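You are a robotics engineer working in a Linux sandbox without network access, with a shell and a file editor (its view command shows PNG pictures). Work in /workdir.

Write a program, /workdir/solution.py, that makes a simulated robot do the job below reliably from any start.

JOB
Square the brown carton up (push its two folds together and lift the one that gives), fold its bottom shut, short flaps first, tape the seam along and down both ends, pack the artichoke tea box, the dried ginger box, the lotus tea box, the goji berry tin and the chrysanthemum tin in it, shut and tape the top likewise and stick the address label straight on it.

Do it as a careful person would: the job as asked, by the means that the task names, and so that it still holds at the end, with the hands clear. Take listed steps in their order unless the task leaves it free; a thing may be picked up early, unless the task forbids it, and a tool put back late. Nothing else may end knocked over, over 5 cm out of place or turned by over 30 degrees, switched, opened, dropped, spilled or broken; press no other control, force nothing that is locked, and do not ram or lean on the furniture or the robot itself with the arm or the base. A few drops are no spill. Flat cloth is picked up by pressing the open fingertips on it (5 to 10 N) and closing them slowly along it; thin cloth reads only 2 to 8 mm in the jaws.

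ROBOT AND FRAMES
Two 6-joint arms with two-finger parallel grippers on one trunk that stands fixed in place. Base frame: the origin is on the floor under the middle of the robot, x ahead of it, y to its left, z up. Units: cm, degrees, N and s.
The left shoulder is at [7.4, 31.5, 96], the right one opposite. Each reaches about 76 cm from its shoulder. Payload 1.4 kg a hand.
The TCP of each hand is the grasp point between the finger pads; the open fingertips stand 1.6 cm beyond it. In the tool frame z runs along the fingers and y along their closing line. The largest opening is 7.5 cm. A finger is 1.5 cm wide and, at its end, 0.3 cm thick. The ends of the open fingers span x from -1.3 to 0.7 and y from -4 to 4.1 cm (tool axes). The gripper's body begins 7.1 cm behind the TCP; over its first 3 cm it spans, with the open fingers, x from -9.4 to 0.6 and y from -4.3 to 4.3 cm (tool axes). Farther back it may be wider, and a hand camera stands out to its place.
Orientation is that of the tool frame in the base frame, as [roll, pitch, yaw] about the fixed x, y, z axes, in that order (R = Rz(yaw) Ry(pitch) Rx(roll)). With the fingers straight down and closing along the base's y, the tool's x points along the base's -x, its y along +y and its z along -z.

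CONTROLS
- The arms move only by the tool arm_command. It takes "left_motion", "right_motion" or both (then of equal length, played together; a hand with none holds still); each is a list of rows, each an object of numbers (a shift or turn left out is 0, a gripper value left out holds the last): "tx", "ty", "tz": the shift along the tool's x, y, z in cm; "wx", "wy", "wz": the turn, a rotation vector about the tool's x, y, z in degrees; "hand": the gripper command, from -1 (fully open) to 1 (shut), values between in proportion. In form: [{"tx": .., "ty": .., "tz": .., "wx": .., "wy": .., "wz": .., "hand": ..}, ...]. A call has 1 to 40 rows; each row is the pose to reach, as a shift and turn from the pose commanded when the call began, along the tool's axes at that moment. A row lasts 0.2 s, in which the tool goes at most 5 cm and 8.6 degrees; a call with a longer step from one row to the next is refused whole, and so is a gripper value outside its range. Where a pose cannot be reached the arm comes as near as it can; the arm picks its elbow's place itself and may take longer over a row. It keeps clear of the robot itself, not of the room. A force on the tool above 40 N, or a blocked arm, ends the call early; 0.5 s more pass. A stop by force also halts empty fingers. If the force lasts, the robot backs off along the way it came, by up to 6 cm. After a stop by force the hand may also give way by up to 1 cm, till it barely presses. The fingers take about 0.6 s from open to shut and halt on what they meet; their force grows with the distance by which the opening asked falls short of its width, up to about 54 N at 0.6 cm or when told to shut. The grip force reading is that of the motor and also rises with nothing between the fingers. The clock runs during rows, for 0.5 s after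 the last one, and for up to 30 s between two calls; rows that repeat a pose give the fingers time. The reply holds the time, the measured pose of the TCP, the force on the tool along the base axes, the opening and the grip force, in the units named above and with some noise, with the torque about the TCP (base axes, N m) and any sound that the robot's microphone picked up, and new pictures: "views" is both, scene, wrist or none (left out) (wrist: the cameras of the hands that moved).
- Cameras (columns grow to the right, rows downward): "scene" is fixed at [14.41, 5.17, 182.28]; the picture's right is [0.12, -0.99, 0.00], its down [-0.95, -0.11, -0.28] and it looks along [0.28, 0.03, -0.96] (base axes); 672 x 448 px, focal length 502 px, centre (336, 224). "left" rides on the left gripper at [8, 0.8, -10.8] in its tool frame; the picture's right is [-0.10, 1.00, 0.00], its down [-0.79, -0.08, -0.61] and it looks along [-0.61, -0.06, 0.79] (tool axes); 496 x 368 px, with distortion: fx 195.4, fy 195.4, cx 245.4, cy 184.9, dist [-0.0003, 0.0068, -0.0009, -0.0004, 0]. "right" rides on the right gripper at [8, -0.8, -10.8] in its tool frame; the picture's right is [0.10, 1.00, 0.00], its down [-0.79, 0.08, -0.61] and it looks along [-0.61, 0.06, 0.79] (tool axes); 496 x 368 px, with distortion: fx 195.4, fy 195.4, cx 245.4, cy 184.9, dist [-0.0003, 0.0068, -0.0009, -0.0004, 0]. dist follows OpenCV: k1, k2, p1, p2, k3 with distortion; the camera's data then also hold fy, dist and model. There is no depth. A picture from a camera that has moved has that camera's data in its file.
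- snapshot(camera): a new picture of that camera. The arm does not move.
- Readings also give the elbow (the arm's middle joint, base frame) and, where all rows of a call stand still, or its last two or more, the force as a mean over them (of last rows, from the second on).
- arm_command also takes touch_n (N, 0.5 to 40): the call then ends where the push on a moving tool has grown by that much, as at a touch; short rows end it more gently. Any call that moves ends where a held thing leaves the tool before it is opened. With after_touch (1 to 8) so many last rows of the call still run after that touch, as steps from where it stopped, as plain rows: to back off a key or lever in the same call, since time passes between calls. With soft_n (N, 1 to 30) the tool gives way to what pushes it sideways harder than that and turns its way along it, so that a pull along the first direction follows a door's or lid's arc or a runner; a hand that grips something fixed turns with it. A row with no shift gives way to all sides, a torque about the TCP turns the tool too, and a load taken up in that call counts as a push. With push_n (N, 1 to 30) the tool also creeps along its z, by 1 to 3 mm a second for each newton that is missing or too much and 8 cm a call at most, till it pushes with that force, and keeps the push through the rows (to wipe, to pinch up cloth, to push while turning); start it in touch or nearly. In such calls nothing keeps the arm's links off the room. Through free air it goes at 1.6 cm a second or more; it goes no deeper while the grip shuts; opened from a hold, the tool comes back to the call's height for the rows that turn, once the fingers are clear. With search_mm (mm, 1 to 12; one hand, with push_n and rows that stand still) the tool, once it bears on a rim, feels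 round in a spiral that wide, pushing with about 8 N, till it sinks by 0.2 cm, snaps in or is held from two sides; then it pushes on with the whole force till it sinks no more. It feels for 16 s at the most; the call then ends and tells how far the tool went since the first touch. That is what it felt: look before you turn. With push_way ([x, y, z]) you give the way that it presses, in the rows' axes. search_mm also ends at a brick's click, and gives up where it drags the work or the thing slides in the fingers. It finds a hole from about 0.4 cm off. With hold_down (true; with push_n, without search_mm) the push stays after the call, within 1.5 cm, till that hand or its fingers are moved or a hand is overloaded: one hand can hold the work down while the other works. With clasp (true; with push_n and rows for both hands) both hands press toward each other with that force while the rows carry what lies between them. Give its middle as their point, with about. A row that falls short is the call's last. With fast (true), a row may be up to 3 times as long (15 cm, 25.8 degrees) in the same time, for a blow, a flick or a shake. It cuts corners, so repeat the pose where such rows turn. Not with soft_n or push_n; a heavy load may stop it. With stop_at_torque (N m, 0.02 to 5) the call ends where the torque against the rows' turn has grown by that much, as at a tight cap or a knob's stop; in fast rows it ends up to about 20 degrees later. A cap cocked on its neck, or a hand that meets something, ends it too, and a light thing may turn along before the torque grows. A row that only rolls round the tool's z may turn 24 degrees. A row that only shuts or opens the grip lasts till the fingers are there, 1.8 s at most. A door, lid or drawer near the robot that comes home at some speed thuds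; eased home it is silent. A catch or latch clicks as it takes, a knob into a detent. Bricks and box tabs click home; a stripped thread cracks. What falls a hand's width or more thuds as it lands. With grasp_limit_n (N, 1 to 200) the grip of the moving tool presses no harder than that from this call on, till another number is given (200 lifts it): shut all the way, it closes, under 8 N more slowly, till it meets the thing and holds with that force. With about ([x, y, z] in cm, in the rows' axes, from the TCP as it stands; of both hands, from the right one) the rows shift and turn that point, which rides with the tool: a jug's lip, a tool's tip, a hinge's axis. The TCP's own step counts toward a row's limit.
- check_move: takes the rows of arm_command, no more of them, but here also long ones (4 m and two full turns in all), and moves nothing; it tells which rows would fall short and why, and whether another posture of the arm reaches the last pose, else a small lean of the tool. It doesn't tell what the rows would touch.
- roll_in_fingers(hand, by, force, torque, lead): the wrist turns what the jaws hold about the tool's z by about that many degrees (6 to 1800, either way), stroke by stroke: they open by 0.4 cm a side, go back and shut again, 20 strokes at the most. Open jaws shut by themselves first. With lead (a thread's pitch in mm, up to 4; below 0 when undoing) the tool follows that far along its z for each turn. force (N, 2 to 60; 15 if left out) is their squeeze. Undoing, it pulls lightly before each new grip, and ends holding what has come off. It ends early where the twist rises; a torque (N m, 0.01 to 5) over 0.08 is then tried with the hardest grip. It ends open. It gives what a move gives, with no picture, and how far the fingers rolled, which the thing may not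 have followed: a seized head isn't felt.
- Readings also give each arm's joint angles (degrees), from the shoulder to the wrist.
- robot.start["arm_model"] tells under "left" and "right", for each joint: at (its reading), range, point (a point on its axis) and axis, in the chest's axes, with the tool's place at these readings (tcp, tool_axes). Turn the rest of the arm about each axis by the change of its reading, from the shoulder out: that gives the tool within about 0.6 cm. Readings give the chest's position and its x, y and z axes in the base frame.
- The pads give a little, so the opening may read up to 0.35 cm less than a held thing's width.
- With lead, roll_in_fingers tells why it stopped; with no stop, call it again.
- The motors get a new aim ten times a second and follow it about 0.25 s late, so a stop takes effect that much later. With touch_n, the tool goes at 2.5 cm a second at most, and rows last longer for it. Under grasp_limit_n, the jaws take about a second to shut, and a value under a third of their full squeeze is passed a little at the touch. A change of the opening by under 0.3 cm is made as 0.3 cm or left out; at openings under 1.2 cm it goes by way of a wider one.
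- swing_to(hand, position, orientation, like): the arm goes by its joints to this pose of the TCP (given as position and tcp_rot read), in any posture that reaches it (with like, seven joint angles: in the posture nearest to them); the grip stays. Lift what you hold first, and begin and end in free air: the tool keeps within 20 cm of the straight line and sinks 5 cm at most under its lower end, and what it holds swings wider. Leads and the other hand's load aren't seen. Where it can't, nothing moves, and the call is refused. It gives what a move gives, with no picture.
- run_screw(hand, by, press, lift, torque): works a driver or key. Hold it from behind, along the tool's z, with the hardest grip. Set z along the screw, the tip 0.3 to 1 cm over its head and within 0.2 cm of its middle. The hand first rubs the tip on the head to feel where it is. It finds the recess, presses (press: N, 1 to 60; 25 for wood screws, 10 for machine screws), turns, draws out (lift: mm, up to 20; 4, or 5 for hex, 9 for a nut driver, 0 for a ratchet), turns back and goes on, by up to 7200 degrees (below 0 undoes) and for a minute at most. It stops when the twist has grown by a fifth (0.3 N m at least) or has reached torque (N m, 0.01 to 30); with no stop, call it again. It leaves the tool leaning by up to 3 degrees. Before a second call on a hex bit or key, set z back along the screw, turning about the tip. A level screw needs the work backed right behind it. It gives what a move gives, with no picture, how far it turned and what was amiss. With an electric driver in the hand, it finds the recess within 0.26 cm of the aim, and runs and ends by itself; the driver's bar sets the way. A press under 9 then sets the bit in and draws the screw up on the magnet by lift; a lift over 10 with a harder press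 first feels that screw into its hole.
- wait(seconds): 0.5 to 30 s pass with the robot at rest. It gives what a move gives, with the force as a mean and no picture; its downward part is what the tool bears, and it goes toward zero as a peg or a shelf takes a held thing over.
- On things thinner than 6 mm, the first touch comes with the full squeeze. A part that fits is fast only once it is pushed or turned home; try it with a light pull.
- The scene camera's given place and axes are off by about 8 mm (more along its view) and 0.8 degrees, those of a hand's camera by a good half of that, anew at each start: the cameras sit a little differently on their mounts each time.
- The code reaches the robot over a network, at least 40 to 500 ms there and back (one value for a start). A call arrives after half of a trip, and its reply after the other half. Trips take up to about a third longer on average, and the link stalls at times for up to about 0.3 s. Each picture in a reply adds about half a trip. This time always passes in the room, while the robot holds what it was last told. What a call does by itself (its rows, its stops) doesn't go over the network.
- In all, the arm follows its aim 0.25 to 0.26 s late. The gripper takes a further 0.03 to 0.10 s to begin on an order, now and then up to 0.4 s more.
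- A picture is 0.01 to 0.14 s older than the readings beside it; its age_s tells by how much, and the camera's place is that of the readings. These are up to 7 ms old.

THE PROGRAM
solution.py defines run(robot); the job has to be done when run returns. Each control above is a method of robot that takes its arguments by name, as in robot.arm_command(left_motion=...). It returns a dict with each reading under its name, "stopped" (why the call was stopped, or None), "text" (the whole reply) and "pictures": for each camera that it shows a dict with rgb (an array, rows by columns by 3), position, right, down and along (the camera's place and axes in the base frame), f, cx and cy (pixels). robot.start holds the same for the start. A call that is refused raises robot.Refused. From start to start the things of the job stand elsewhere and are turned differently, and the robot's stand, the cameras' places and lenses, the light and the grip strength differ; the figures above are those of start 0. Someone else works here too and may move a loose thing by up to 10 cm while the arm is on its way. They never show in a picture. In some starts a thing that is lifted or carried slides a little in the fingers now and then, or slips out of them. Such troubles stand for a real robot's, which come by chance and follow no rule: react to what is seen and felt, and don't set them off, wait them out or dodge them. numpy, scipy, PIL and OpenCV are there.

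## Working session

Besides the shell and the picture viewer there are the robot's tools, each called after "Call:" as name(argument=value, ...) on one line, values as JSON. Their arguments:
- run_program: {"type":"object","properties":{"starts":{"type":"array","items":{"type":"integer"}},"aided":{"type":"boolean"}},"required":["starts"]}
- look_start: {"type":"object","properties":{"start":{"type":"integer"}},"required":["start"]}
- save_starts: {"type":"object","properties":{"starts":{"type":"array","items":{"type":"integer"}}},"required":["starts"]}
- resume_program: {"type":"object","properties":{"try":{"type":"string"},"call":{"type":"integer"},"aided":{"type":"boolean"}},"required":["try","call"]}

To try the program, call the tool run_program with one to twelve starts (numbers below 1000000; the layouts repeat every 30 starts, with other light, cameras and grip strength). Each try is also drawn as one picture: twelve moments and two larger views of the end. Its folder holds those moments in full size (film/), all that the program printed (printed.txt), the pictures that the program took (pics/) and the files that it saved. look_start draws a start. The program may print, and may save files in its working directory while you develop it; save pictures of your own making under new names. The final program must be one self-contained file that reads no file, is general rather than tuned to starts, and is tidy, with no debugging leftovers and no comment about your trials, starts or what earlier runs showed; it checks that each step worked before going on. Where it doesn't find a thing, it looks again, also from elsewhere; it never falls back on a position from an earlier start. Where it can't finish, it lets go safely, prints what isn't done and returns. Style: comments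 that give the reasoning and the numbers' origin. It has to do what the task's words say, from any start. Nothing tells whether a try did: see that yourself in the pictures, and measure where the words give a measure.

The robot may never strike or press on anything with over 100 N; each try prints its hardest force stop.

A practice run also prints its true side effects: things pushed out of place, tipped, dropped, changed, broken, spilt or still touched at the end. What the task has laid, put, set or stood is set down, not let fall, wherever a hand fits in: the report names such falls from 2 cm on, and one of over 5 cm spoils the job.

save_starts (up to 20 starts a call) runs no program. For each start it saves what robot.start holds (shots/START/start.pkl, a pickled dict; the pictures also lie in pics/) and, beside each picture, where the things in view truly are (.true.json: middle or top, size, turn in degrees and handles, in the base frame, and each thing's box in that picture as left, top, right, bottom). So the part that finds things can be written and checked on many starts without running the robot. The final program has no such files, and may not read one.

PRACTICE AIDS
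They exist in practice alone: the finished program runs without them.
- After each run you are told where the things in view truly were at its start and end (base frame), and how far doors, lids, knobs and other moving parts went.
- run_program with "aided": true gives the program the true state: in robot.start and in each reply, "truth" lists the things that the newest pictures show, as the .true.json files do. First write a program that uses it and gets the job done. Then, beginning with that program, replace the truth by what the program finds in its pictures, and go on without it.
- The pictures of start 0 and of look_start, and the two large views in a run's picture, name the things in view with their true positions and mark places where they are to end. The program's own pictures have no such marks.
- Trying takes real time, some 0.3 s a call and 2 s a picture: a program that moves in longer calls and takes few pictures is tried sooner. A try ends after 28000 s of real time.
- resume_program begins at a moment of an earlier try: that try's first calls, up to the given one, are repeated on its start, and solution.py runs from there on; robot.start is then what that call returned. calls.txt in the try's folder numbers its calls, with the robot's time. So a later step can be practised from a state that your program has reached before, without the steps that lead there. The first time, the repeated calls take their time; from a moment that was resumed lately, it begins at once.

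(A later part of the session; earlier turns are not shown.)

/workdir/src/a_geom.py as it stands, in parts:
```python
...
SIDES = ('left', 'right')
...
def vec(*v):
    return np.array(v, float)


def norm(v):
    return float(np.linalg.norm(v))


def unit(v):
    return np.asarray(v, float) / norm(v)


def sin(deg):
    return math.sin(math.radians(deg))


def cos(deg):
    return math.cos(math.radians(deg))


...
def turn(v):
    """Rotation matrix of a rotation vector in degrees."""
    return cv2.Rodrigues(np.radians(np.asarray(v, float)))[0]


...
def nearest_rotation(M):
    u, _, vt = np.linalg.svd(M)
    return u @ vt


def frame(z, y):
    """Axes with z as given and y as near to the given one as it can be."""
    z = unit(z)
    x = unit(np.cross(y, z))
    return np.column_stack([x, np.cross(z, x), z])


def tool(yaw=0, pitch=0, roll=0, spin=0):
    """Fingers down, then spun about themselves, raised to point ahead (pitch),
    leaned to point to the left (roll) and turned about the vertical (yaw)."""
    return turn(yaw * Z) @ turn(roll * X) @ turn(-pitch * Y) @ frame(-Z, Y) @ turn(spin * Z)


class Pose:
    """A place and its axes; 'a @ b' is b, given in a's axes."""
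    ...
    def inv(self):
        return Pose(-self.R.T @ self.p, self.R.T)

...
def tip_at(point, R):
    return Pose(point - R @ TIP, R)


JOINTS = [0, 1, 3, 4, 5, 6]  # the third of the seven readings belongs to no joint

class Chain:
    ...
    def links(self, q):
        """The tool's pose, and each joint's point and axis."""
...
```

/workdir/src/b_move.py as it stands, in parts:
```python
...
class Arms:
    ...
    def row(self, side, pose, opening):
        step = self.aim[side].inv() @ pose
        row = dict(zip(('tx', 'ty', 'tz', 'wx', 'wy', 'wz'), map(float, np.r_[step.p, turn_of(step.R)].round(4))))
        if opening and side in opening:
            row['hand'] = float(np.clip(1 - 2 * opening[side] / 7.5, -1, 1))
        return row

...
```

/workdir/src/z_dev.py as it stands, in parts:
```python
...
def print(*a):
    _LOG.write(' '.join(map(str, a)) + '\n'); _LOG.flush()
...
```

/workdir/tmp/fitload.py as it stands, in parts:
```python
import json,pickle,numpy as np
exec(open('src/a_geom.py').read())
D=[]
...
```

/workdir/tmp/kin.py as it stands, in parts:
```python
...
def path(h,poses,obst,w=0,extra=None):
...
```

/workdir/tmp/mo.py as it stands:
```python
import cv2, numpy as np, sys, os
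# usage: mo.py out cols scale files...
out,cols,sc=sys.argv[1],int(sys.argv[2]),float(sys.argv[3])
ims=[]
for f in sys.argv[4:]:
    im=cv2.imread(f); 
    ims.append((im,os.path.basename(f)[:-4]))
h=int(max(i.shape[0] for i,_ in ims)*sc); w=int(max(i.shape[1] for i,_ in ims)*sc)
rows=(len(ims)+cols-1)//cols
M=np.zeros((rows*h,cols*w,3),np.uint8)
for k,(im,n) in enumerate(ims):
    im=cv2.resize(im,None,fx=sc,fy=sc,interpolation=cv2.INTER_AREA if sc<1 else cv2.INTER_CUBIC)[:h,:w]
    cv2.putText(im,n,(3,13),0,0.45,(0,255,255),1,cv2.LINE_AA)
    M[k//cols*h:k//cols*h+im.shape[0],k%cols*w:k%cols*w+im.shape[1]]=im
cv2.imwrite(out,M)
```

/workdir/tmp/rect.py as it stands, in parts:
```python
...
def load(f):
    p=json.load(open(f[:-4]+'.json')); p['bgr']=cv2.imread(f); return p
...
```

View /workdir/tmp/a.png

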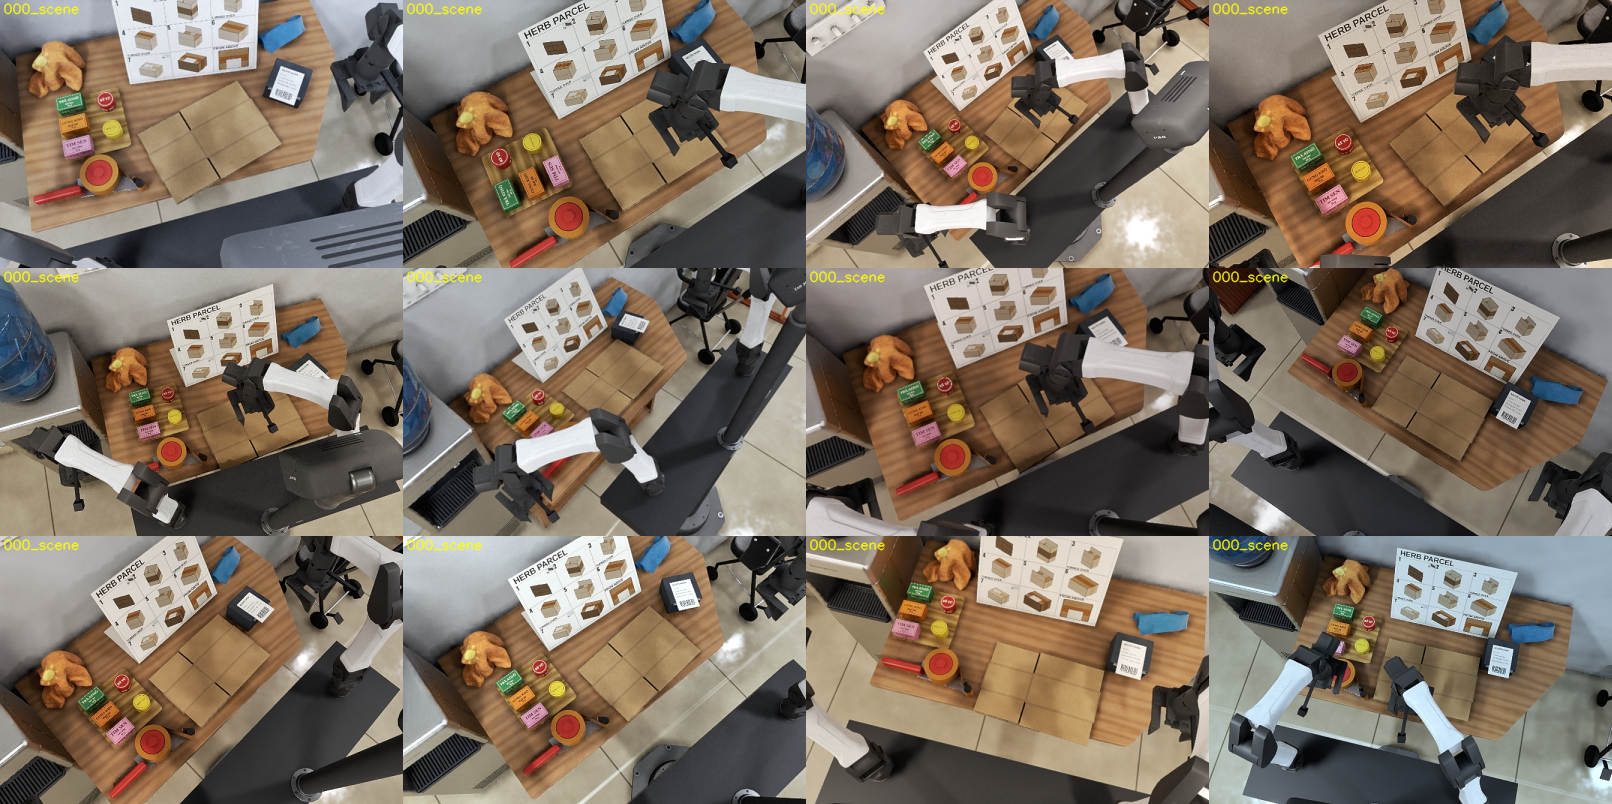

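```bash
cd /workdir; python3 - <<'E'
import json,numpy as np,sys
sys.path.insert(0,'tmp'); from kin import *
np.set_printoptions(suppress=True,precision=1,linewidth=150)
c=CH['left']; print(c.low,c.high)
T,P,A=c.links(np.array([0,0,90,0,90,0.])); print(P,A,T.p,T.R)
D=[json.loads(l) for l in open('runs/024_start179/dat.jsonl')]
d=[d for d in D if d.get('tag')=='up2'][0]['r']
for h in SIDES:
    q=np.array(d[h+'_joint angles'])[JOINTS]; T,P,A=CH[h].links(q); print(h,q,P,T.p)
E
cat tmp/ov.py | head -40; python3 tmp/mo.py tmp/a.png 2 1 runs/024_start179/pics/180_scene.png shots/4/pics/000_scene.png
```

```text
[-148.  -88.   18.  -88.    2. -118.] [173. 118. 175.  88. 178. 118.]
[[  6.   30.   91.9]
 [  8.   30.   96. ]
 [  8.   30.  122.4]
 [ 32.5  30.  128.4]
 [ 39.9  30.  132.4]
 [ 43.4  30.  128.4]] [[ 0.  0. -1.]
 [ 0.  1.  0.]
 [ 0.  1.  0.]
 [ 0.  1.  0.]
 [-0.  0.  1.]
 [-1.  0. -0.]] [ 56.6  30.  124. ] [[ 0.  0.  1.]
 [-0.  1. -0.]
 [-1. -0.  0.]]
left [ 81.8   7.8 110.1 -17.3 127.8 -15.3] [[  6.   30.   91.9]
 [  6.3  28.   96. ]
 [  6.8  24.5 122.2]
 [ 10.3   0.3 116. ]
 [ 11.4  -7.7 118.5]
 [ 13.9  -9.3 114.1]] [ 24.  -16.7 108.2]
right [ 25.3  18.2  99.5  32.4  62.7 -39.1] [[  6.  -30.   91.9]
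 [  7.8 -29.2  96. ]
 [ 15.3 -25.6 121.1]
 [ 37.4 -15.2 115. ]
 [ 43.8 -12.1 110.6]
 [ 41.5 -11.5 105.9]] [43.1 -6.8 93. ]
import sys; sys.path.insert(0,'/workdir/tmp'); from rect import *
def proj(p,P):
    P=np.asarray(P,float)-p['position']; d=P@np.array(p['along'])
    return np.stack([P@np.array(p['right'])/d*p['f']+p['cx'],P@np.array(p['down'])/d*p['f']+p['cy']],-1)
if __name__=='__main__':
    ims=[]
    for f in ['002_left','006_left','014_right','019_right']:
        p=load('/workdir/runs/007_start27/pics/%s.png'%f); im=cv2.resize(p['bgr'],None,fx=2,fy=2,interpolation=cv2.INTER_CUBIC)
        polys=[[(41.75,-25,75.25),(51.85,-25,75.25),(51.85,-3,75.25),(41.75,-3,75.25)],[(34.2,-25,75.25),(59.4,-25,75.25),(59.4,-3,75.25),(34.2,-3,75.25)],[(35,12,74.7),(58.6,12,74.7),(58.6,-3,75.2),(35,-3,75.2)]]
        for x in(65,57.6,50.2): polys.append([(x+a,31.5+b,78.8) for a,b in((2.3,3.9),(2.3,-3.9),(-2.3,-3.9),(-2.3,3.9))])
        for x in(62.8,52.8): polys.append([(x+2.65*math.cos(a),20.7+2.65*math.sin(a),78.8) for a in np.arange(0,6.3,.3)])
        for P in polys: cv2.polylines(im,[np.int32(proj(p,P)*2*16)],True,(255,0,0),1,cv2.LINE_AA,4)
        ims.append(im)
    cv2.imwrite('/workdir/tmp/a.png',np.vstack([np.hstack(ims[:2]),np.hstack(ims[2:])]))
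```

View /workdir/tmp/a.png

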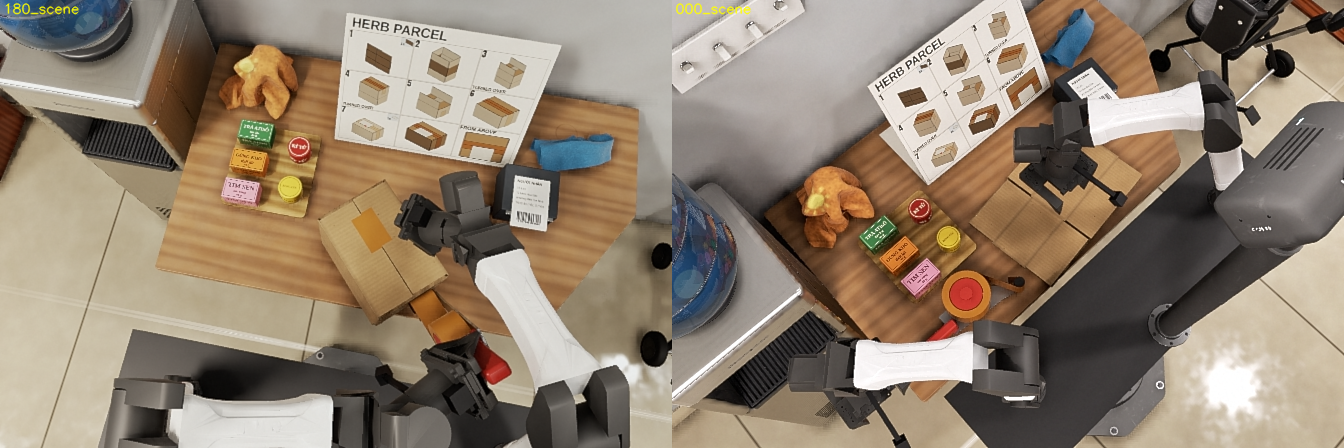

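```bash
cd /workdir; mkdir -p old; cp src/a_geom.py src/b_move.py src/z_dev.py old/; python3 - <<'E'
s=open('src/a_geom.py').read()
s=s[:s.index('JOINTS = [0, 1, 3')].rstrip()+'\n'
open('src/a_geom.py','w').write(s)
E
cat > src/b_arm.py <<'E'


# ---------------------------------------------------------------- the arms' shape and reach

JOINTS = [0, 1, 3, 4, 5, 6]  # the third of the seven readings belongs to no joint
SQUARE = vec(0, 0, 90, 0, 90, 0)  # the posture with the upper arm upright and the rest pointing ahead
WRIST = vec(-4.45, 0, -16.7)  # where the last two axes cross, in the tool frame (arm model)


def beads(a, b, radius, count):
    """Balls (x, y, z, radius) in a row."""
    return np.c_[np.linspace(a, b, count), np.full(count, radius)]


def hand_balls(opening):
    """The gripper in its tool frame: two wedge-shaped fingers, the body and the camera on its stalk."""
    balls = [beads((8, 0, -10.8), (9, 0, -12.2), 2.2, 2), beads((1, 0, -13), (6, 0, -13), 1, 3)]
    for s in (1, -1):
        y = s * opening / 2
        balls += [beads((-0.3, y, 1.1), (-0.3, y + s, -6), 0.8, 5), beads((-1.6, y, -0.8), (-6, y + s, -6), 0.8, 4),
                  beads((-8, 3 * s, -8.6), (-0.8, 3 * s, -8.6), 1.6, 4)]
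    return np.vstack(balls)


class Chain:
    """Kinematics of one arm, from the robot's own arm model. Joint angles come in rows."""

    def __init__(self, start, side):
        model, chest = start['arm_model'][side], np.array(start['chest position'])
        self.zero = np.array(model['at'])[JOINTS]
        self.low, self.high = np.array(model['range'])[JOINTS].T
        self.points = np.array(model['point'])[JOINTS] + chest
        self.axes = np.array([unit(model['axis'][j]) for j in JOINTS])
        self.tcp = Pose(np.array(model['tcp']) + chest, nearest_rotation(np.array(model['tool_axes']).T))
        self.points, self.axes, self.tcp, self.zero = *self.links(SQUARE), self.pose(SQUARE), SQUARE
        _, shoulder, elbow, bend, _, _ = self.points
        wrist = self.tcp @ WRIST
        self.upper, self.fore, self.stub = norm(elbow - shoulder), norm(bend - elbow), norm(wrist - bend)
        self.straight = math.degrees(math.asin((bend - elbow)[2] / self.fore))
        self.low[2] = 90 - self.straight - 65  # the elbow stays well bent, where it is stiff and sure
        # The links as the scene camera shows them, by the joint that each one follows.
        self.balls = {1: beads(shoulder + 9 * Z, elbow, 4.5, 4),
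                      2: beads(elbow + [3, 0, 5], bend, 4, 6),
                      3: beads(wrist + 6 * Z, wrist, 3.6, 2),
                      4: beads(wrist + 3 * X, wrist + 6 * X, 3.4, 2)}

    def frames(self, Q):
        """For each joint, how its link has turned and shifted from the square posture."""
        angles = np.radians(np.atleast_2d(Q) - self.zero)[:, :, None, None]
        R, t, frames = np.eye(3), np.zeros(3), []
        for j, (point, axis) in enumerate(zip(self.points, self.axes)):
            K = np.cross(np.eye(3), axis)
            own = np.eye(3) + np.sin(angles[:, j]) * K + (1 - np.cos(angles[:, j])) * (K @ K)
            t, R = t + (R @ (point - own @ point)[..., None])[..., 0], R @ own
            frames.append((R, t))
        return frames

    def links(self, q):
        frames = self.frames(q)
        return (np.array([R[0] @ point + t[0] for (R, t), point in zip(frames, self.points)]),
                np.array([R[0] @ axis for (R, _), axis in zip(frames, self.axes)]))

    def poses(self, Q):
        return [Pose(t, R) @ self.tcp for R, t in zip(*self.frames(Q)[-1])]

    def pose(self, q):
        return self.poses(q)[0]

    def solve(self, poses):
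        """Joint angles for poses, elbow up. A pose too far away gets a straight elbow."""
        R, wrist = np.array([p.R for p in poses]), np.array([p @ WRIST for p in poses]) - self.points[0]
        base = np.arctan2(wrist[:, 1], wrist[:, 0])
        out = np.c_[np.cos(base), np.sin(base), 0 * base]
        along = R[:, :, 2]
        pitch = np.arctan2(-along[:, 2], (along * out).sum(1))
        sway = np.arcsin(np.clip((along * np.cross(Z, out)).sum(1), -1, 1))
        up = np.sin(pitch)[:, None] * out + np.cos(pitch)[:, None] * Z
        roll = np.arctan2((np.cross(R[:, :, 0], up) * along).sum(1), (R[:, :, 0] * up).sum(1))
        shoulder = self.points[1] - self.points[0]
        r = np.hypot(*wrist.T[:2]) - shoulder[0] - self.stub * np.cos(pitch)
        z = wrist[:, 2] - shoulder[2] + self.stub * np.sin(pitch)
        bend = np.arccos(np.clip((r * r + z * z - self.upper ** 2 - self.fore ** 2) / (2 * self.upper * self.fore), -1, 1))
        lean = np.arctan2(r, z) - np.arctan2(self.fore * np.sin(bend), self.upper + self.fore * np.cos(bend))
        elbow = bend + math.radians(self.straight)
        return np.degrees(np.c_[-base, lean, elbow, pitch - lean - elbow + np.pi / 2, sway + np.pi / 2, roll])

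    def margin(self, Q):
        """Degrees left to the nearest joint limit."""
        return np.minimum(Q - self.low, self.high - Q).min(-1)

    def body(self, Q, hand):
        """The arm's balls and those given in the tool frame, as (postures, balls, 4)."""
        frames = self.frames(Q)
        parts = [*self.balls.items(), (5, np.c_[self.tcp @ hand[:, :3], hand[:, 3]])]
        centres = np.concatenate([b[:, :3] @ frames[j][0].transpose(0, 2, 1) + frames[j][1][:, None] for j, b in parts], 1)
        radii = np.concatenate([b[:, 3] for _, b in parts])
        return np.dstack([centres, np.broadcast_to(radii, centres.shape[:2])])


class Block:
    """A box to keep clear of: its middle's pose and its size."""

    def __init__(self, pose, size):
        self.pose, self.half = pose, np.asarray(size, float) / 2

    def gap(self, balls):
        d = abs(self.pose.inv() @ balls[..., :3]) - self.half
        return (np.linalg.norm(np.maximum(d, 0), axis=-1) + np.minimum(d.max(-1), 0) - balls[..., 3]).min(-1)


def gap_between(a, b):
    """The least gap between two sets of balls, posture by posture."""
    squares = (a[..., :3] ** 2).sum(-1)[:, :, None] + (b[..., :3] ** 2).sum(-1)[:, None] - 2 * a[..., :3] @ b[..., :3].transpose(0, 2, 1)
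    return (np.sqrt(np.maximum(squares, 0)) - a[:, :, None, 3] - b[:, None, :, 3]).min((1, 2))
E
cat > tmp/kin.py <<'E'
import pickle,numpy as np,itertools,json,glob,sys
exec(open('/workdir/src/a_geom.py').read()); exec(open('/workdir/src/b_arm.py').read())
np.set_printoptions(suppress=True,precision=1,linewidth=170)
_s=pickle.load(open('/workdir/shots/29/start.pkl','rb')); CH={h:Chain(_s,h) for h in SIDES}
def loadpic(f):
    p=json.load(open(f[:-4]+'.json')); p['bgr']=cv2.imread(f); return p
def proj(p,P):
    P=np.asarray(P,float)-p['position']; d=P@np.array(p['along'])
    return np.stack([P@np.array(p['right'])/d*p['f']+p['cx'],P@np.array(p['down'])/d*p['f']+p['cy']],-1),d
E
cat > tmp/t2.py <<'E'
from kin import *
for f in sorted(glob.glob('/workdir/runs/0[12]*/dat.jsonl')):
    best=(99,'');er=0
    for l in open(f):
        d=json.loads(l)
        if 'r' not in d: continue
        r=d['r'];B=[]
        for h in SIDES:
            q=np.array(r[h+'_joint angles'])[JOINTS]; B.append(CH[h].body(q,hand_balls(r[h+'_width'])))
            T=Pose(r[h+'_position'],Rotation.from_euler('xyz',r[h+'_tcp_rot'],degrees=True).as_matrix()); er=max(er,CH[h].pose(CH[h].solve([T])[0]).gap(T)[0])
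        best=min(best,(round(gap_between(*B)[0],1),d['tag']))
    if 'start179' in f or '_start89' in f: print(f[14:27],best,round(er,2))
D=[json.loads(l) for l in open('/workdir/runs/024_start179/dat.jsonl')]
d=[d for d in D if d.get('tag')=='up2'][0]['r']; ims=[]
s4=pickle.load(open('/workdir/shots/4/start.pkl','rb'));s8=pickle.load(open('/workdir/shots/8/start.pkl','rb'))
for f,r in (('/workdir/runs/024_start179/pics/180_scene.png',d),('/workdir/shots/4/pics/000_scene.png',s4),('/workdir/shots/8/pics/000_scene.png',s8)):
    p=loadpic(f); im=p['bgr']
    for h in SIDES:
        q=np.array(r[h+'_joint angles'])[JOINTS]; b=CH[h].body(q,hand_balls(r[h+'_width']))[0]
        uv,z=proj(p,b[:,:3])
        for u,zz,rr in zip(uv,z,b[:,3]): cv2.circle(im,tuple(np.int32(u)),int(rr*p['f']/zz+.5),(0,255,0),1)
    b=beads((0,0,90),(0,0,150),3,13); uv,z=proj(p,b[:,:3])
    for u,zz,rr in zip(uv,z,b[:,3]): cv2.circle(im,tuple(np.int32(u)),int(rr*p['f']/zz+.5),(0,0,255),1)
    ims.append(im)
cv2.imwrite('/workdir/tmp/a.png',np.hstack(ims))
print(CH['left'].low)
E
cd tmp; python3 t2.py; grep -h -o "meet the [a-z ]*\|blocked.\{0,60\}" ../runs/*/log.txt | sort | uniq -c | sort -rn | head
```

```text
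010_start179/ (np.float64(7.3), 'carry') 11.93
010_start89/d (np.float64(27.8), 'f10') 27.36
011_start179/ (np.float64(29.4), 'f7') 28.65
011_start89/d (np.float64(3.1), 'over') 22.03
012_start89/d (np.float64(-0.8), 'th125') 51.42
013_start89/d (np.float64(-1.6), 'th145') 48.44
014_start89/d (np.float64(8.0), 'long60') 38.48
015_start89/d (np.float64(16.2), 'up2') 30.76
016_start89/d (np.float64(10.0), 'short135') 64.84
017_start89/d (99, '') 0
018_start89/d (99, '') 0
019_start89/d (99, '') 0
020_start179/ (np.float64(14.5), 'up0.7') 67.19
021_start179/ (np.float64(13.3), 'press') 45.11
022_start179/ (np.float64(11.7), 'press') 48.62
023_start179/ (np.float64(10.9), 'wall') 48.29
024_start179/ (np.float64(2.0), 'before') 53.66
[-148.   -88.    11.2  -88.     2.  -118. ]
      3 meet the other arm
      2 meet the robot
      2 blocked; the commanded pose is now th
      2 blocked (hand on something outside); 
      1 blocked (hand on something outside); t
```

View /workdir/tmp/a.png

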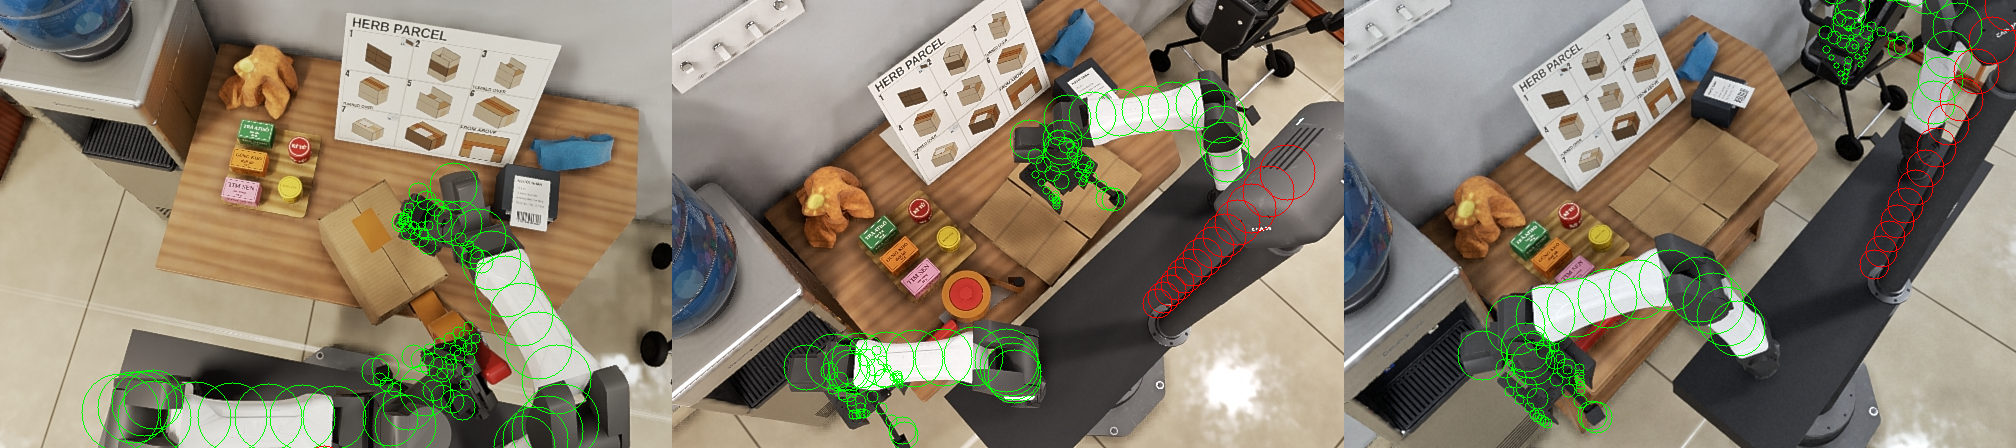

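```bash
cd /workdir/tmp; grep -h "blocked\|meet the" ../runs/*/log.txt | cut -c1-260 | head -12; grep -l "blocked" ../runs/*/printed.txt | head -3; python3 - <<'E'
from kin import *
c=CH['left']
for q in ([0,0,90,0,90,0],[20,10,100,30,70,40],[81.8,7.8,110.1,-17.3,127.8,-15.3]):
    print(q,c.solve([c.pose(np.array(q,float))]))
D=[json.loads(l) for l in open('/workdir/runs/024_start179/dat.jsonl')]
for d in D:
    if d.get('tag') in('before','wall','up1','up2'):
        r=d['r']; B=[CH[h].body(np.array(r[h+'_joint angles'])[JOINTS],hand_balls(r[h+'_width'])) for h in SIDES]
        B2=[CH[h].body(CH[h].solve([Pose(d['cmd'][h][0],np.array(d['cmd'][h][1]))]),hand_balls(r[h+'_width'])) for h in SIDES]
        print(d['tag'],gap_between(*B))
E
```

```text
   >> ["left hand out of reach, approached as far as the arm can: row 10 (row 10: the arm would meet the robot's body; short by 1.5 cm and 3.0 degrees)"]
   >> ["left hand out of reach, approached as far as the arm can: row 1 (row 1: the arm would meet the robot's body; short by 0.8 cm and 2.0 degrees)"]
   >> 13 stopped in row 4 (left hand): the arm was blocked (hand on something outside); t
   >> 15 stopped in row 25 (left hand): the arm was blocked; the commanded pose is now th
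   >> 16 stopped in row 26 (left hand): the arm was blocked; the commanded pose is now th
   >> 24  right hand out of reach, approached as far as the arm can: row 1 (row 1: the arm would meet the other arm; short by 0.8 cm and 0.0 degrees) the left forearm leant on something, up to 7 N
   >> 76 stopped in row 1 (right hand): the arm was blocked (hand on something outside); 
   >> 79 stopped in row 1 (right hand): the arm was blocked (hand on something outside); 
   >> 147  left hand out of reach, approached as far as the arm can: row 7 (row 7: the arm would meet the other arm; short by 0.5 cm and 1.0 degrees) heard: rip
   >> 149  left hand out of reach, approached as far as the arm can: row 1 (row 1: the arm would meet the other arm; short by 0.5 cm and 0.0 degrees)
[0, 0, 90, 0, 90, 0] [[   0.     0.    89.8    0.1   90.  -180. ]]
[20, 10, 100, 30, 70, 40] [[  19.9   10.1   99.8   30.1   69.9 -140.1]]
[81.8, 7.8, 110.1, -17.3, 127.8, -15.3] [[ 81.9   7.8 109.9 -17.2 127.9 164.7]]
before [2.]
wall [4.3]
up1 [4.2]
up2 [4.7]
```

```bash
cd /workdir
python3 - <<'E'
s=open('src/b_arm.py').read()
s=s.replace("""        up = np.sin(pitch)[:, None] * out + np.cos(pitch)[:, None] * Z
        roll = np.arctan2((np.cross(R[:, :, 0], up) * along).sum(1), (R[:, :, 0] * up).sum(1))""","""        under = -np.sin(pitch)[:, None] * out - np.cos(pitch)[:, None] * Z
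        roll = np.arctan2((np.cross(R[:, :, 0], under) * along).sum(1), (R[:, :, 0] * under).sum(1))""")
s=s.replace("self.low[2] = 90 - self.straight - 65  # the elbow stays well bent, where it is stiff and sure","self.low[2] = self.straight + 10  # the elbow keeps some bend, so that it can still give")
s=s.replace("beads((-8, 3 * s, -8.6), (-0.8, 3 * s, -8.6), 1.6, 4)]","beads((-8, 3 * s, -8.6), (-0.8, 3 * s, -8.6), 1.6, 4)]")
s=s.replace("balls = [beads((8, 0, -10.8), (9, 0, -12.2), 2.2, 2), beads((1, 0, -13), (6, 0, -13), 1, 3)]","balls = [beads((8, 0, -10.8), (9, 0, -12.2), 2, 2), beads((1, 0, -13), (6, 0, -13), 1, 3)]")
open('src/b_arm.py','w').write(s)
E
cat >> tmp/kin.py <<'E'
def spot(px,py,yaw,z=74): return Pose([px,py,z],turn(yaw*Z))
def room(dx=0,dy=0,gun=True,goods=True):
    o=dict(feeder=([58,-32.5,77.75],[15,15,7.5]),label=([52,-32,81.5],[8,10,.6]),table=([60,0,72],[60,100,4]),cooler=([80,68,80],[45,34,90]),toy=([80,33,80],[18,20,14]))
    if goods: o.update(goods=([57.8,26.7,76.4],[19.8,17.4,4.8]))
    if gun: o.update(roll=([40.4,25.3,76.9],[10.4,10.4,5.8]),nose=([35.3,17,76.9],[4.4,6.8,5.8]),handle=([37.5,38,76.9],[2.4,13,3]))
    o={k:Block(Pose(vec(*c)+[dx,dy,0]),e) for k,(c,e) in o.items()}
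    R=turn(17*Y); o['board']=Block(Pose(vec(68+dx,-6.7+dy,74)+R@vec(1,0,16),R),(2,43,32)); o['plate']=Block(Pose([4.5,0,87]),(24,84,5)); o['mast']=Block(Pose([0,0,120]),(8,8,70))
    return o
HAND=Pose([-18.5,3.1,-1],frame([sin(10),0,-cos(10)],-Y))
GUN=np.vstack([beads((0,0,-1.6),(0,0,1.6),1.25,2),beads((-3,1,-1.2),(-3,1,1.2),1.7,2),beads((-17,3.1,0),(-28.5,3.1,0),1.6,5),[[-10.4+2.4*cos(a),6+2.4*sin(a),0,3] for a in range(0,360,60)]])
def held(HAND): return np.c_[HAND.inv()@GUN[:,:3],GUN[:,3]]
def gun_pose(S,P,lean,HAND=HAND):
    uu=-Z*cos(lean)-Y*sin(lean); return S@Pose(P,np.column_stack([uu,np.cross(-X,uu),-X]))@HAND
def ev(h,poses,obst,w=0,extra=None,skip=0):
    Q=CH[h].solve(poses); hb=hand_balls(w); hb=hb[hb[:,2]<1.6-skip]
    if extra is not None: hb=np.vstack([hb,extra])
    B=CH[h].body(Q,hb); m=CH[h].margin(Q); j=np.unravel_index(np.minimum(Q-CH[h].low,CH[h].high-Q).argmin(),Q.shape)
    g=min([(round(o.gap(B[:,1:]).min(),1),k) for k,o in obst.items()]+[(99,'')])
    return m.min(),'j%d@%d'%(j[1]+1,j[0]),g,B,Q
WORK={(0,0):(42,0),(-10,0):(37,0),(-10,10):(37,8),(-5,-5):(39,-5),(5,0):(46.5,0),(0,10):(42,8)}
E
cat > tmp/s6.py <<'E'
from kin import *
for psi in (-35,-45,-55,-65):
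  for l0,l1 in ((-10,50),):
    rows=[];left=[]
    for (dx,dy),(cx,cy) in WORK.items():
        for rim in (91.9,84.8):
            S=spot(cx,cy,psi,rim); o=room(dx,dy,False,rim>90)
            P=[gun_pose(S,vec(0,y,z),l) for y,z,l in ((-15,-5.5,l0),(-12.6,-5.5,l0),(-12.6,0,l0),(-11,1.5,0),(-5,1.5,10),(2,1.5,10),(9,1.5,25),(14,1.5,40),(12.6,-5.5,l1),(16,-5.5,l1),(14,10,20))]
            m,j,g,B,Q=ev('left',P,o,2.2,held(HAND)); left.append('%.0f%s %s%s'%(m,j,*g)); r={}
            for yaw in (120,135,150,165,180):
                for p in (35,45,55,65):
                    for yb in (-3,1,5):
                        m2,j2,g2,B2,_=ev('right',[S@tip_at(vec(5.6,yb,0),tool(yaw,p))],dict(o,c=Block(S@Pose(-5*Z),(15.7,22.7,10))),0,skip=4)
                        r[yaw,p,yb]=(m2,gap_between(B[:4],B2).min(),gap_between(B[4:],B2).min(),g2[0])
            rows.append(r)
    print(psi,' | '.join(left))
    sc={k:np.min([r[k] for r in rows],0) for k in rows[0]}
    for k in sorted(sc,key=lambda k:-min(sc[k][0]/2,sc[k][1],sc[k][2]*4,sc[k][3]*4))[:4]: print('   ',k,sc[k])
E
cd tmp; python3 t2.py | tail -3; python3 s6.py
```

```text
023_start179/ (np.float64(10.9), 'wall') 44.3
024_start179/ (np.float64(2.0), 'before') 46.85
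[-148.   -88.    23.8  -88.     2.  -118. ]
-35 38j5@9 5.0mast | 37j4@8 1.7plate | 37j5@9 1.9mast | 31j4@8 -1.1plate | 26j5@9 2.8mast | 26j5@9 -1.1plate | 42j5@0 2.8mast | 32j4@8 -0.9plate | 38j5@9 7.3goods | 38j5@9 4.1table | 28j5@9 6.4mast | 28j5@9 1.7plate
    (120, 35, 1) [22.4  5.9 19.7  6.6]
    (120, 45, 5) [19.   5.9 19.2  4.1]
    (120, 35, -3) [29.5  5.5 17.2  6.9]
    (120, 45, 1) [37.5  5.3 19.6  4.1]
-45 31j5@9 4.9mast | 31j5@9 0.5plate | 30j5@9 1.4mast | 30j5@9 -1.1plate | 21j5@9 2.6plate | 21j5@9 -1.1plate | 37j5@9 2.3mast | 37j5@9 -1.1plate | 31j5@9 7.5mast | 31j5@9 4.1table | 22j5@9 6.3plate | 22j5@9 0.5plate
    (120, 35, 1) [34.9  8.2 20.1  7. ]
    (120, 45, 5) [36.5  8.1 19.7  4.1]
    (135, 35, 1) [19.   8.1 19.4  6.6]
    (120, 35, -3) [40.1  7.9 17.7  7.6]
-55 25j5@9 4.1plate | 25j5@9 0.0plate | 24j5@9 1.4plate | 24j5@9 -3.0plate | 16j5@9 1.4plate | 16j5@9 -3.0plate | 30j5@9 2.2plate | 30j5@9 -1.1plate | -10j3@9 6.9plate | 11j3@9 4.1table | 17j5@9 4.1plate | 17j5@9 0.0plate
    (120, 55, -3) [34.6 10.1 18.5  6.1]
    (120, 45, -3) [44.  10.  19.4  7.5]
    (120, 35, -3) [48.3  9.9 19.3  8. ]
    (120, 55, 1) [44.   9.7 20.1  4.7]
-65 -10j3@9 2.6plate | -10j3@9 -0.2board | 19j5@9 -0.9board | 19j5@9 -4.8plate | 11j5@9 -0.9board | 11j3@1 -4.8plate | 18j3@10 1.1board | 23j5@9 -3.1plate | -10j3@7 6.0plate | -10j3@7 3.7table | -10j3@7 2.6plate | -10j3@9 -0.1plate
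    (120, 55, -3) [28.4 11.9 20.7  8.1]
    (120, 35, -3) [48.7 11.9 22.   8.7]
    (120, 45, -3) [38.3 11.9 22.1  8.4]
    (120, 35, 1) [50.1 11.8 21.6  7.8]
```

```bash
cd /workdir/tmp; python3 - <<'E'
from kin import *
for l in open('/workdir/runs/024_start179/dat.jsonl'):
    d=json.loads(l)
    if d.get('tag') in('tack','wall'):
        r=d['r']
        for h in SIDES:
            q=np.array(r[h+'_joint angles'])[JOINTS]; T=Pose(r[h+'_position'],Rotation.from_euler('xyz',r[h+'_tcp_rot'],degrees=True).as_matrix())
            print(h,q,CH[h].solve([T]),CH[h].pose(q).gap(T))
c=CH['right'];print(c.points,c.axes,c.tcp.p,c.upper,c.fore,c.stub,c.straight)
E
```

```text
left [ 27.8  -3.5 110.4  -7.   69.2   5.6] [[ 27.7  -3.6 110.4  -6.9  69.1   5.6]] (0.061117068930373004, 0.05866098461028905)
right [ 41.1 -16.9 146.8  -3.3  90.2   1.3] [[-41.2 -16.9 146.7  -3.1  89.7  -1.4]] (0.043901989164693525, 0.11290754683776552)
left [ 83.9  14.2 115.9 -28.6 130.6 -18.5] [[ 84.   14.2 115.8 -28.6 130.7 -18.5]] (0.04652434648160256, 0.08455122794187328)
right [ 25.3  18.2  99.5  32.4  62.7 -39.1] [[-25.3  18.3  99.4  32.5 117.3  39.1]] (0.01976877008222603, 0.07008418969328958)
[[  6.  -30.   91.9]
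 [  8.  -30.   96. ]
 [  8.  -30.  122.4]
 [ 32.5 -30.  128.4]
 [ 39.9 -30.  132.3]
 [ 43.4 -30.  128.4]] [[ 0.  0.  1.]
 [ 0.  1.  0.]
 [ 0.  1. -0.]
 [ 0.  1. -0.]
 [ 0. -0. -1.]
 [ 1. -0.  0.]] [ 56.5 -30.  124. ] 26.39679904836948 25.225243309034735 7.328679395476202 13.76989231054388
```

```bash
cd /workdir; python3 - <<'E'
s=open('src/b_arm.py').read()
s=s.replace("""        return np.degrees(np.c_[-base, lean, elbow, pitch - lean - elbow + np.pi / 2, sway + np.pi / 2, roll])""","""        sense = np.sign(self.axes[0, 2])  # the two arms count these three joints as mirror images
        return np.degrees(np.c_[sense * base, lean, elbow, pitch - lean - elbow + np.pi / 2, np.pi / 2 - sense * sway, -sense * roll])""")
open('src/b_arm.py','w').write(s)
E
cd tmp; python3 t2.py | tail -3; sed -i 's/WORK={.*/WORK={(0,0):(42,0),(-10,0):(40,0),(-10,10):(40,8),(-5,-5):(40.5,-5),(5,0):(46.5,0),(0,10):(42,8)}/' kin.py; sed -i 's/(-15,-5.5,l0)/(-14.3,-5.5,l0)/; s/(-35,-45,-55,-65)/(-35,-45,-55)/' s6.py; python3 s6.py
```

```text
023_start179/ (np.float64(10.9), 'wall') 0.12
024_start179/ (np.float64(2.0), 'before') 0.11
[-148.   -88.    23.8  -88.     2.  -118. ]
-35 38j5@9 5.3mast | 37j4@8 2.1plate | 37j5@9 4.1mast | 35j4@8 0.2plate | 27j5@9 5.5mast | 27j5@9 0.2plate | 44j5@9 3.9mast | 34j4@8 0.7plate | 38j5@9 7.3goods | 38j5@9 4.1table | 28j5@9 6.8mast | 28j5@9 2.1plate
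    (135, 55, -3) [21.  -1.5  1.7  1.8]
    (135, 65, -3) [20.8  0.1  3.1 -0.4]
    (120, 65, 1) [27.8 -1.8  1.5  1.2]
    (120, 55, -3) [36.  -1.8  0.5  1.8]
-45 31j5@9 5.3mast | 31j5@9 1.0plate | 31j5@9 3.9mast | 31j5@9 -0.8plate | 22j5@9 3.5board | 22j5@9 -0.8plate | 37j5@9 3.6mast | 37j5@9 -0.4plate | 31j5@9 7.9mast | 31j5@9 4.1table | 22j5@9 6.5plate | 22j5@9 1.0plate
    (135, 55, -3) [34.3  1.6  1.7  1.8]
    (150, 55, -3) [11.2  1.5  2.9  1.8]
    (135, 65, 1) [24.9  1.2  3.1  1.2]
    (120, 65, -3) [31.6  1.2  1.5  1.2]
-55 25j5@9 4.5plate | 25j5@9 0.5plate | 25j5@9 0.1board | 25j5@9 -1.0plate | 16j5@9 0.1board | 16j5@9 -1.6board | 30j5@9 3.4plate | 30j5@9 -0.8plate | -10j3@9 6.9plate | 11j3@9 4.1table | 17j5@9 4.5plate | 17j5@9 0.5plate
    (150, 55, -3) [33.3  4.6  2.9  1.8]
    (135, 65, 1) [29.8  4.3  3.1  1.1]
    (135, 55, -3) [38.1  4.   1.7  1.8]
    (150, 55, 1) [32.   3.9  2.8  1.8]
```

```bash
cd /workdir/tmp; python3 - <<'E'
s=open('kin.py').read()
s=s.replace("g=min([(round(o.gap(B[:,1:]).min(),1),k) for k,o in obst.items()]+[(99,'')])","g=min([(round(o.gap(B[:,4:]).min(),1),k) for k,o in obst.items()]+[(99,'')])\n    if g[1]: g=(g[0],g[1]+'%d'%np.argmin([obst[g[1]].gap(B[:,i:i+1]).min() if i>3 else 99 for i in range(B.shape[1])]))")
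s=s.replace("(-5,-5):(40.5,-5)","(-5,-5):(40.5,-4)")
open('kin.py','w').write(s)
E
cat > s6.py <<'E'
from kin import *
print(len(hand_balls(0))+14,len(GUN))
for psi in (-48,-55):
  for l0,l1 in ((-5,48),):
    rows=[];left=[]
    for (dx,dy),(cx,cy) in WORK.items():
        for rim in (91.9,84.8):
            S=spot(cx,cy,psi,rim); o=room(dx,dy,False,rim>90)
            P=[gun_pose(S,vec(0,y,z),l) for y,z,l in ((-14.3,-5.5,l0),(-12.6,-5.5,l0),(-12.6,0,l0),(-11,1.5,0),(-5,1.5,10),(2,1.5,10),(9,1.5,25),(14,1.5,40),(12.6,-5.5,l1),(15,-5.5,l1),(14,10,20))]
            m,j,g,B,Q=ev('left',P,o,2.2,held(HAND)); left.append('%.0f%s %s%s'%(m,j,*g)); r={}; n=len(GUN)
            for yaw in (135,150,165,180):
                for p in (45,55,65,72):
                    for yb in (-6,-3,0):
                        m2,j2,g2,B2,_=ev('right',[S@tip_at(vec(5.6,yb,0),tool(yaw,p))],dict(o,c=Block(S@Pose(-5*Z),(15.7,22.7,10))),0,skip=4)
                        r[yaw,p,yb]=(m2,gap_between(B[:,:-n],B2).min(),gap_between(B[:4,-n:],B2).min(),gap_between(B[4:,-n:],B2).min(),g2[0])
            rows.append(r)
    print(psi,' | '.join(left))
    sc={k:np.min([r[k] for r in rows],0) for k in rows[0]}
    for k in sorted(sc,key=lambda k:-min(sc[k][0]/2,sc[k][1]-3,sc[k][2],sc[k][3]*4,sc[k][4]*6))[:4]: print('   ',k,sc[k])
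E
python3 s6.py
```

```text
45 15
-48 30j5@9 6.7mast8 | 30j5@9 1.6plate15 | 30j5@9 3.7board19 | 30j5@9 -0.1plate15 | 21j5@9 3.2board19 | 21j5@9 -0.1plate15 | 35j5@9 5.0mast7 | 35j5@9 0.3plate15 | 25j3@10 8.9goods46 | 31j5@9 4.1table46 | 22j5@9 6.9plate55 | 22j5@9 1.6plate15
    (150, 55, -3) [19.1  6.   3.9  2.9  1.8]
    (150, 72, 0) [16.   5.8  3.9  5.1  0.9]
    (150, 65, 0) [17.5  5.4  3.9  4.6  1. ]
    (150, 55, -6) [20.7  5.4  4.   2.8  1.6]
-55 26j5@9 5.5plate55 | 26j5@9 1.4plate15 | 26j5@9 1.3board19 | 26j5@9 -0.7board19 | 17j5@9 0.7board52 | 17j5@9 -1.0board51 | 30j5@9 4.4plate55 | 30j5@9 0.1plate15 | -10j3@10 8.2board53 | 23j3@9 4.1table46 | 18j5@9 5.5plate55 | 18j5@9 1.5plate15
    (150, 55, -3) [33.5  7.3  5.9  2.9  1.8]
    (150, 55, 0) [33.2  6.7  5.1  2.8  1.8]
    (135, 72, -3) [22.5  6.7  5.2  3.8  0.7]
    (165, 55, -6) [6.6 6.6 5.3 3.5 1.9]
```

```bash
cd /workdir/tmp; cat >> kin.py <<'E'
def flap(S,out,a,length):
    """out: unit vector outward; a: angle inward"""
    half=7.67 if abs(out[0]) else 11.17; H=out*half-(0 if abs(out[0]) else .35)*Z; e=-out*sin(a)+Z*cos(a)
    return Block(S@Pose(H+3.75*e,frame(e,np.cross(Z,out))),(.35,length,7.5))
def tube(S,h=17.6): return Block(S@Pose(-h/2*Z),(15.7,22.7,h))
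def layouts(psi):
    for (dx,dy),(cx,cy) in WORK.items():
        for rim in (91.6,84.4): yield (dx,dy,rim),spot(cx,cy,psi,rim),room(dx,dy,True,rim>90)
def worst(rs): return min(r[0] for r in rs),min(rs,key=lambda r:r[0])[1],min(r[2] for r in rs)
E
cat > s7.py <<'E'
from kin import *
psi=-48
def sp(S,sg,a,R,r=None,off=0):
    out=sg*Y; r=r or max(4.6,5.8-.65*a*a/8100); e=-out*sin(a)+Z*cos(a); n=out*cos(a)+Z*sin(a)
    return S@tip_at(11.17*out-.35*Z+r*e+(.5+off)*n,R)
A=(0,30,60,90,110,128)
for h,sg in (('left',1),('right',-1)):
    res=[]
    for yaw in (-30,0,30,60,90) if sg<0 else (-30,-15,0,15,30):
      for p in (10,18,26,34,42):
        for r0,r1 in ((25,11),(15,11),(15,5),(5,5),(5,15),(0,0),(35,15)):
            rs=[];own=99
            for k,S,o in layouts(psi):
                R=lambda a: turn(-sg*(r0+(r1-r0)*a/128)*X)@tool(yaw,p)
                P=[sp(S,sg,0,R(0),off=3)]+[sp(S,sg,a,R(a)) for a in A]
                r=ev(h,P,dict(o,near=flap(S,-X,0,22),far=flap(S,X,0,22)),0,skip=2); rs.append(r)
                own=min(own,min(flap(S,sg*Y,a,14.3).gap(r[3][i+1:i+2]).min() for i,a in enumerate(A)))
            w=worst(rs); res.append((min(w[0]/10,w[2][0]+.3,own+.6),yaw,p,r0,r1,round(w[0]),w[1],w[2],round(own,1)))
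    for r in sorted(res,reverse=True)[:5]: print(h,r[1:])
print('holder')
for yaw in (0,):
  for p in (10,15,20,25,30):
    rs=[ev('left',[S@tip_at(vec(-1.5,0,z),tool(yaw,p)) for z in(9,3,-2)],dict(o,near=flap(S,-X,0,22),far=flap(S,X,40,22)),7.5) for k,S,o in layouts(psi)]; print(p,worst(rs))
print('roll')
for sg in (1,-1):
  for p in (45,55,65,75,85):
    rs=[];gap=99
    for k,S,o in layouts(psi):
        H=Pose(sg*7.67*X); P=[S@H@Pose(R=turn(-sg*a*Y))@tip_at(vec(0,y,5.8),tool(90,p)) for a,y in ((0,-15),(0,-8.7),(25,-8.7),(50,-8.7),(78,-8.7),(78,-13))]
        r=ev('right',P,dict(o,tube=tube(S,10)),0.4); rs.append(r)
        gap=min(gap,gap_between(r[3][:4],ev('left',[S@tip_at(vec(-1.5,0,-2),tool(0,20))],{},7.5)[3]).min())
    print(sg,p,worst(rs),round(gap,1))
E
python3 s7.py
```

```text
left (30, 34, 5, 15, 16, 'j3@0', (np.float64(0.1), 'near30'), np.float64(-0.4))
left (30, 34, 5, 5, 16, 'j3@0', (np.float64(0.1), 'near30'), np.float64(-0.4))
left (15, 34, 5, 15, 15, 'j3@0', (np.float64(0.3), 'near30'), np.float64(-0.4))
left (15, 34, 5, 5, 15, 'j3@0', (np.float64(0.3), 'near30'), np.float64(-0.4))
left (0, 34, 5, 15, 2, 'j3@0', (np.float64(0.4), 'near16'), np.float64(-0.3))
right (0, 18, 35, 15, 14, 'j6@0', (np.float64(1.1), 'near17'), np.float64(0.7))
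right (90, 10, 35, 15, 25, 'j3@0', (np.float64(1.8), 'plate15'), np.float64(0.6))
right (60, 18, 25, 11, 27, 'j3@0', (np.float64(1.8), 'far39'), np.float64(0.6))
right (90, 18, 25, 11, 27, 'j3@0', (np.float64(2.4), 'plate15'), np.float64(0.6))
right (60, 10, 35, 15, 25, 'j3@0', (np.float64(0.9), 'far39'), np.float64(0.7))
holder
10 (np.float64(-14.557453887406822), 'j4@0', (np.float64(-0.1), 'far40'))
15 (np.float64(-10.0), 'j3@0', (np.float64(0.4), 'far40'))
20 (np.float64(-10.0), 'j3@0', (np.float64(1.1), 'far27'))
25 (np.float64(14.25479880410765), 'j4@0', (np.float64(0.9), 'near44'))
30 (np.float64(26.03175133863146), 'j4@0', (np.float64(0.0), 'near44'))
roll
1 45 (np.float64(3.8923947557144913), 'j4@5', (np.float64(-4.1), 'plate11')) 3.1
1 55 (np.float64(-24.574226698002988), 'j4@5', (np.float64(-4.5), 'plate11')) 3.4
1 65 (np.float64(-48.8928871052353), 'j4@5', (np.float64(-5.0), 'plate11')) 3.5
1 75 (np.float64(-69.83849223014354), 'j4@5', (np.float64(-5.6), 'plate11')) 3.6
1 85 (np.float64(-83.65193681506904), 'j4@5', (np.float64(-6.5), 'plate9')) 3.7
-1 45 (np.float64(7.717202223537676), 'j5@5', (np.float64(0.3), 'tube32')) 2.6
-1 55 (np.float64(-8.845244395422185), 'j4@5', (np.float64(-1.3), 'plate15')) 2.7
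-1 65 (np.float64(-29.751922587303568), 'j4@5', (np.float64(-3.6), 'plate15')) 2.8
-1 75 (np.float64(-49.56778566535169), 'j4@5', (np.float64(-4.8), 'plate9')) 2.9
-1 85 (np.float64(-70.03483075775031), 'j4@5', (np.float64(-6.5), 'plate9')) 3.0
```

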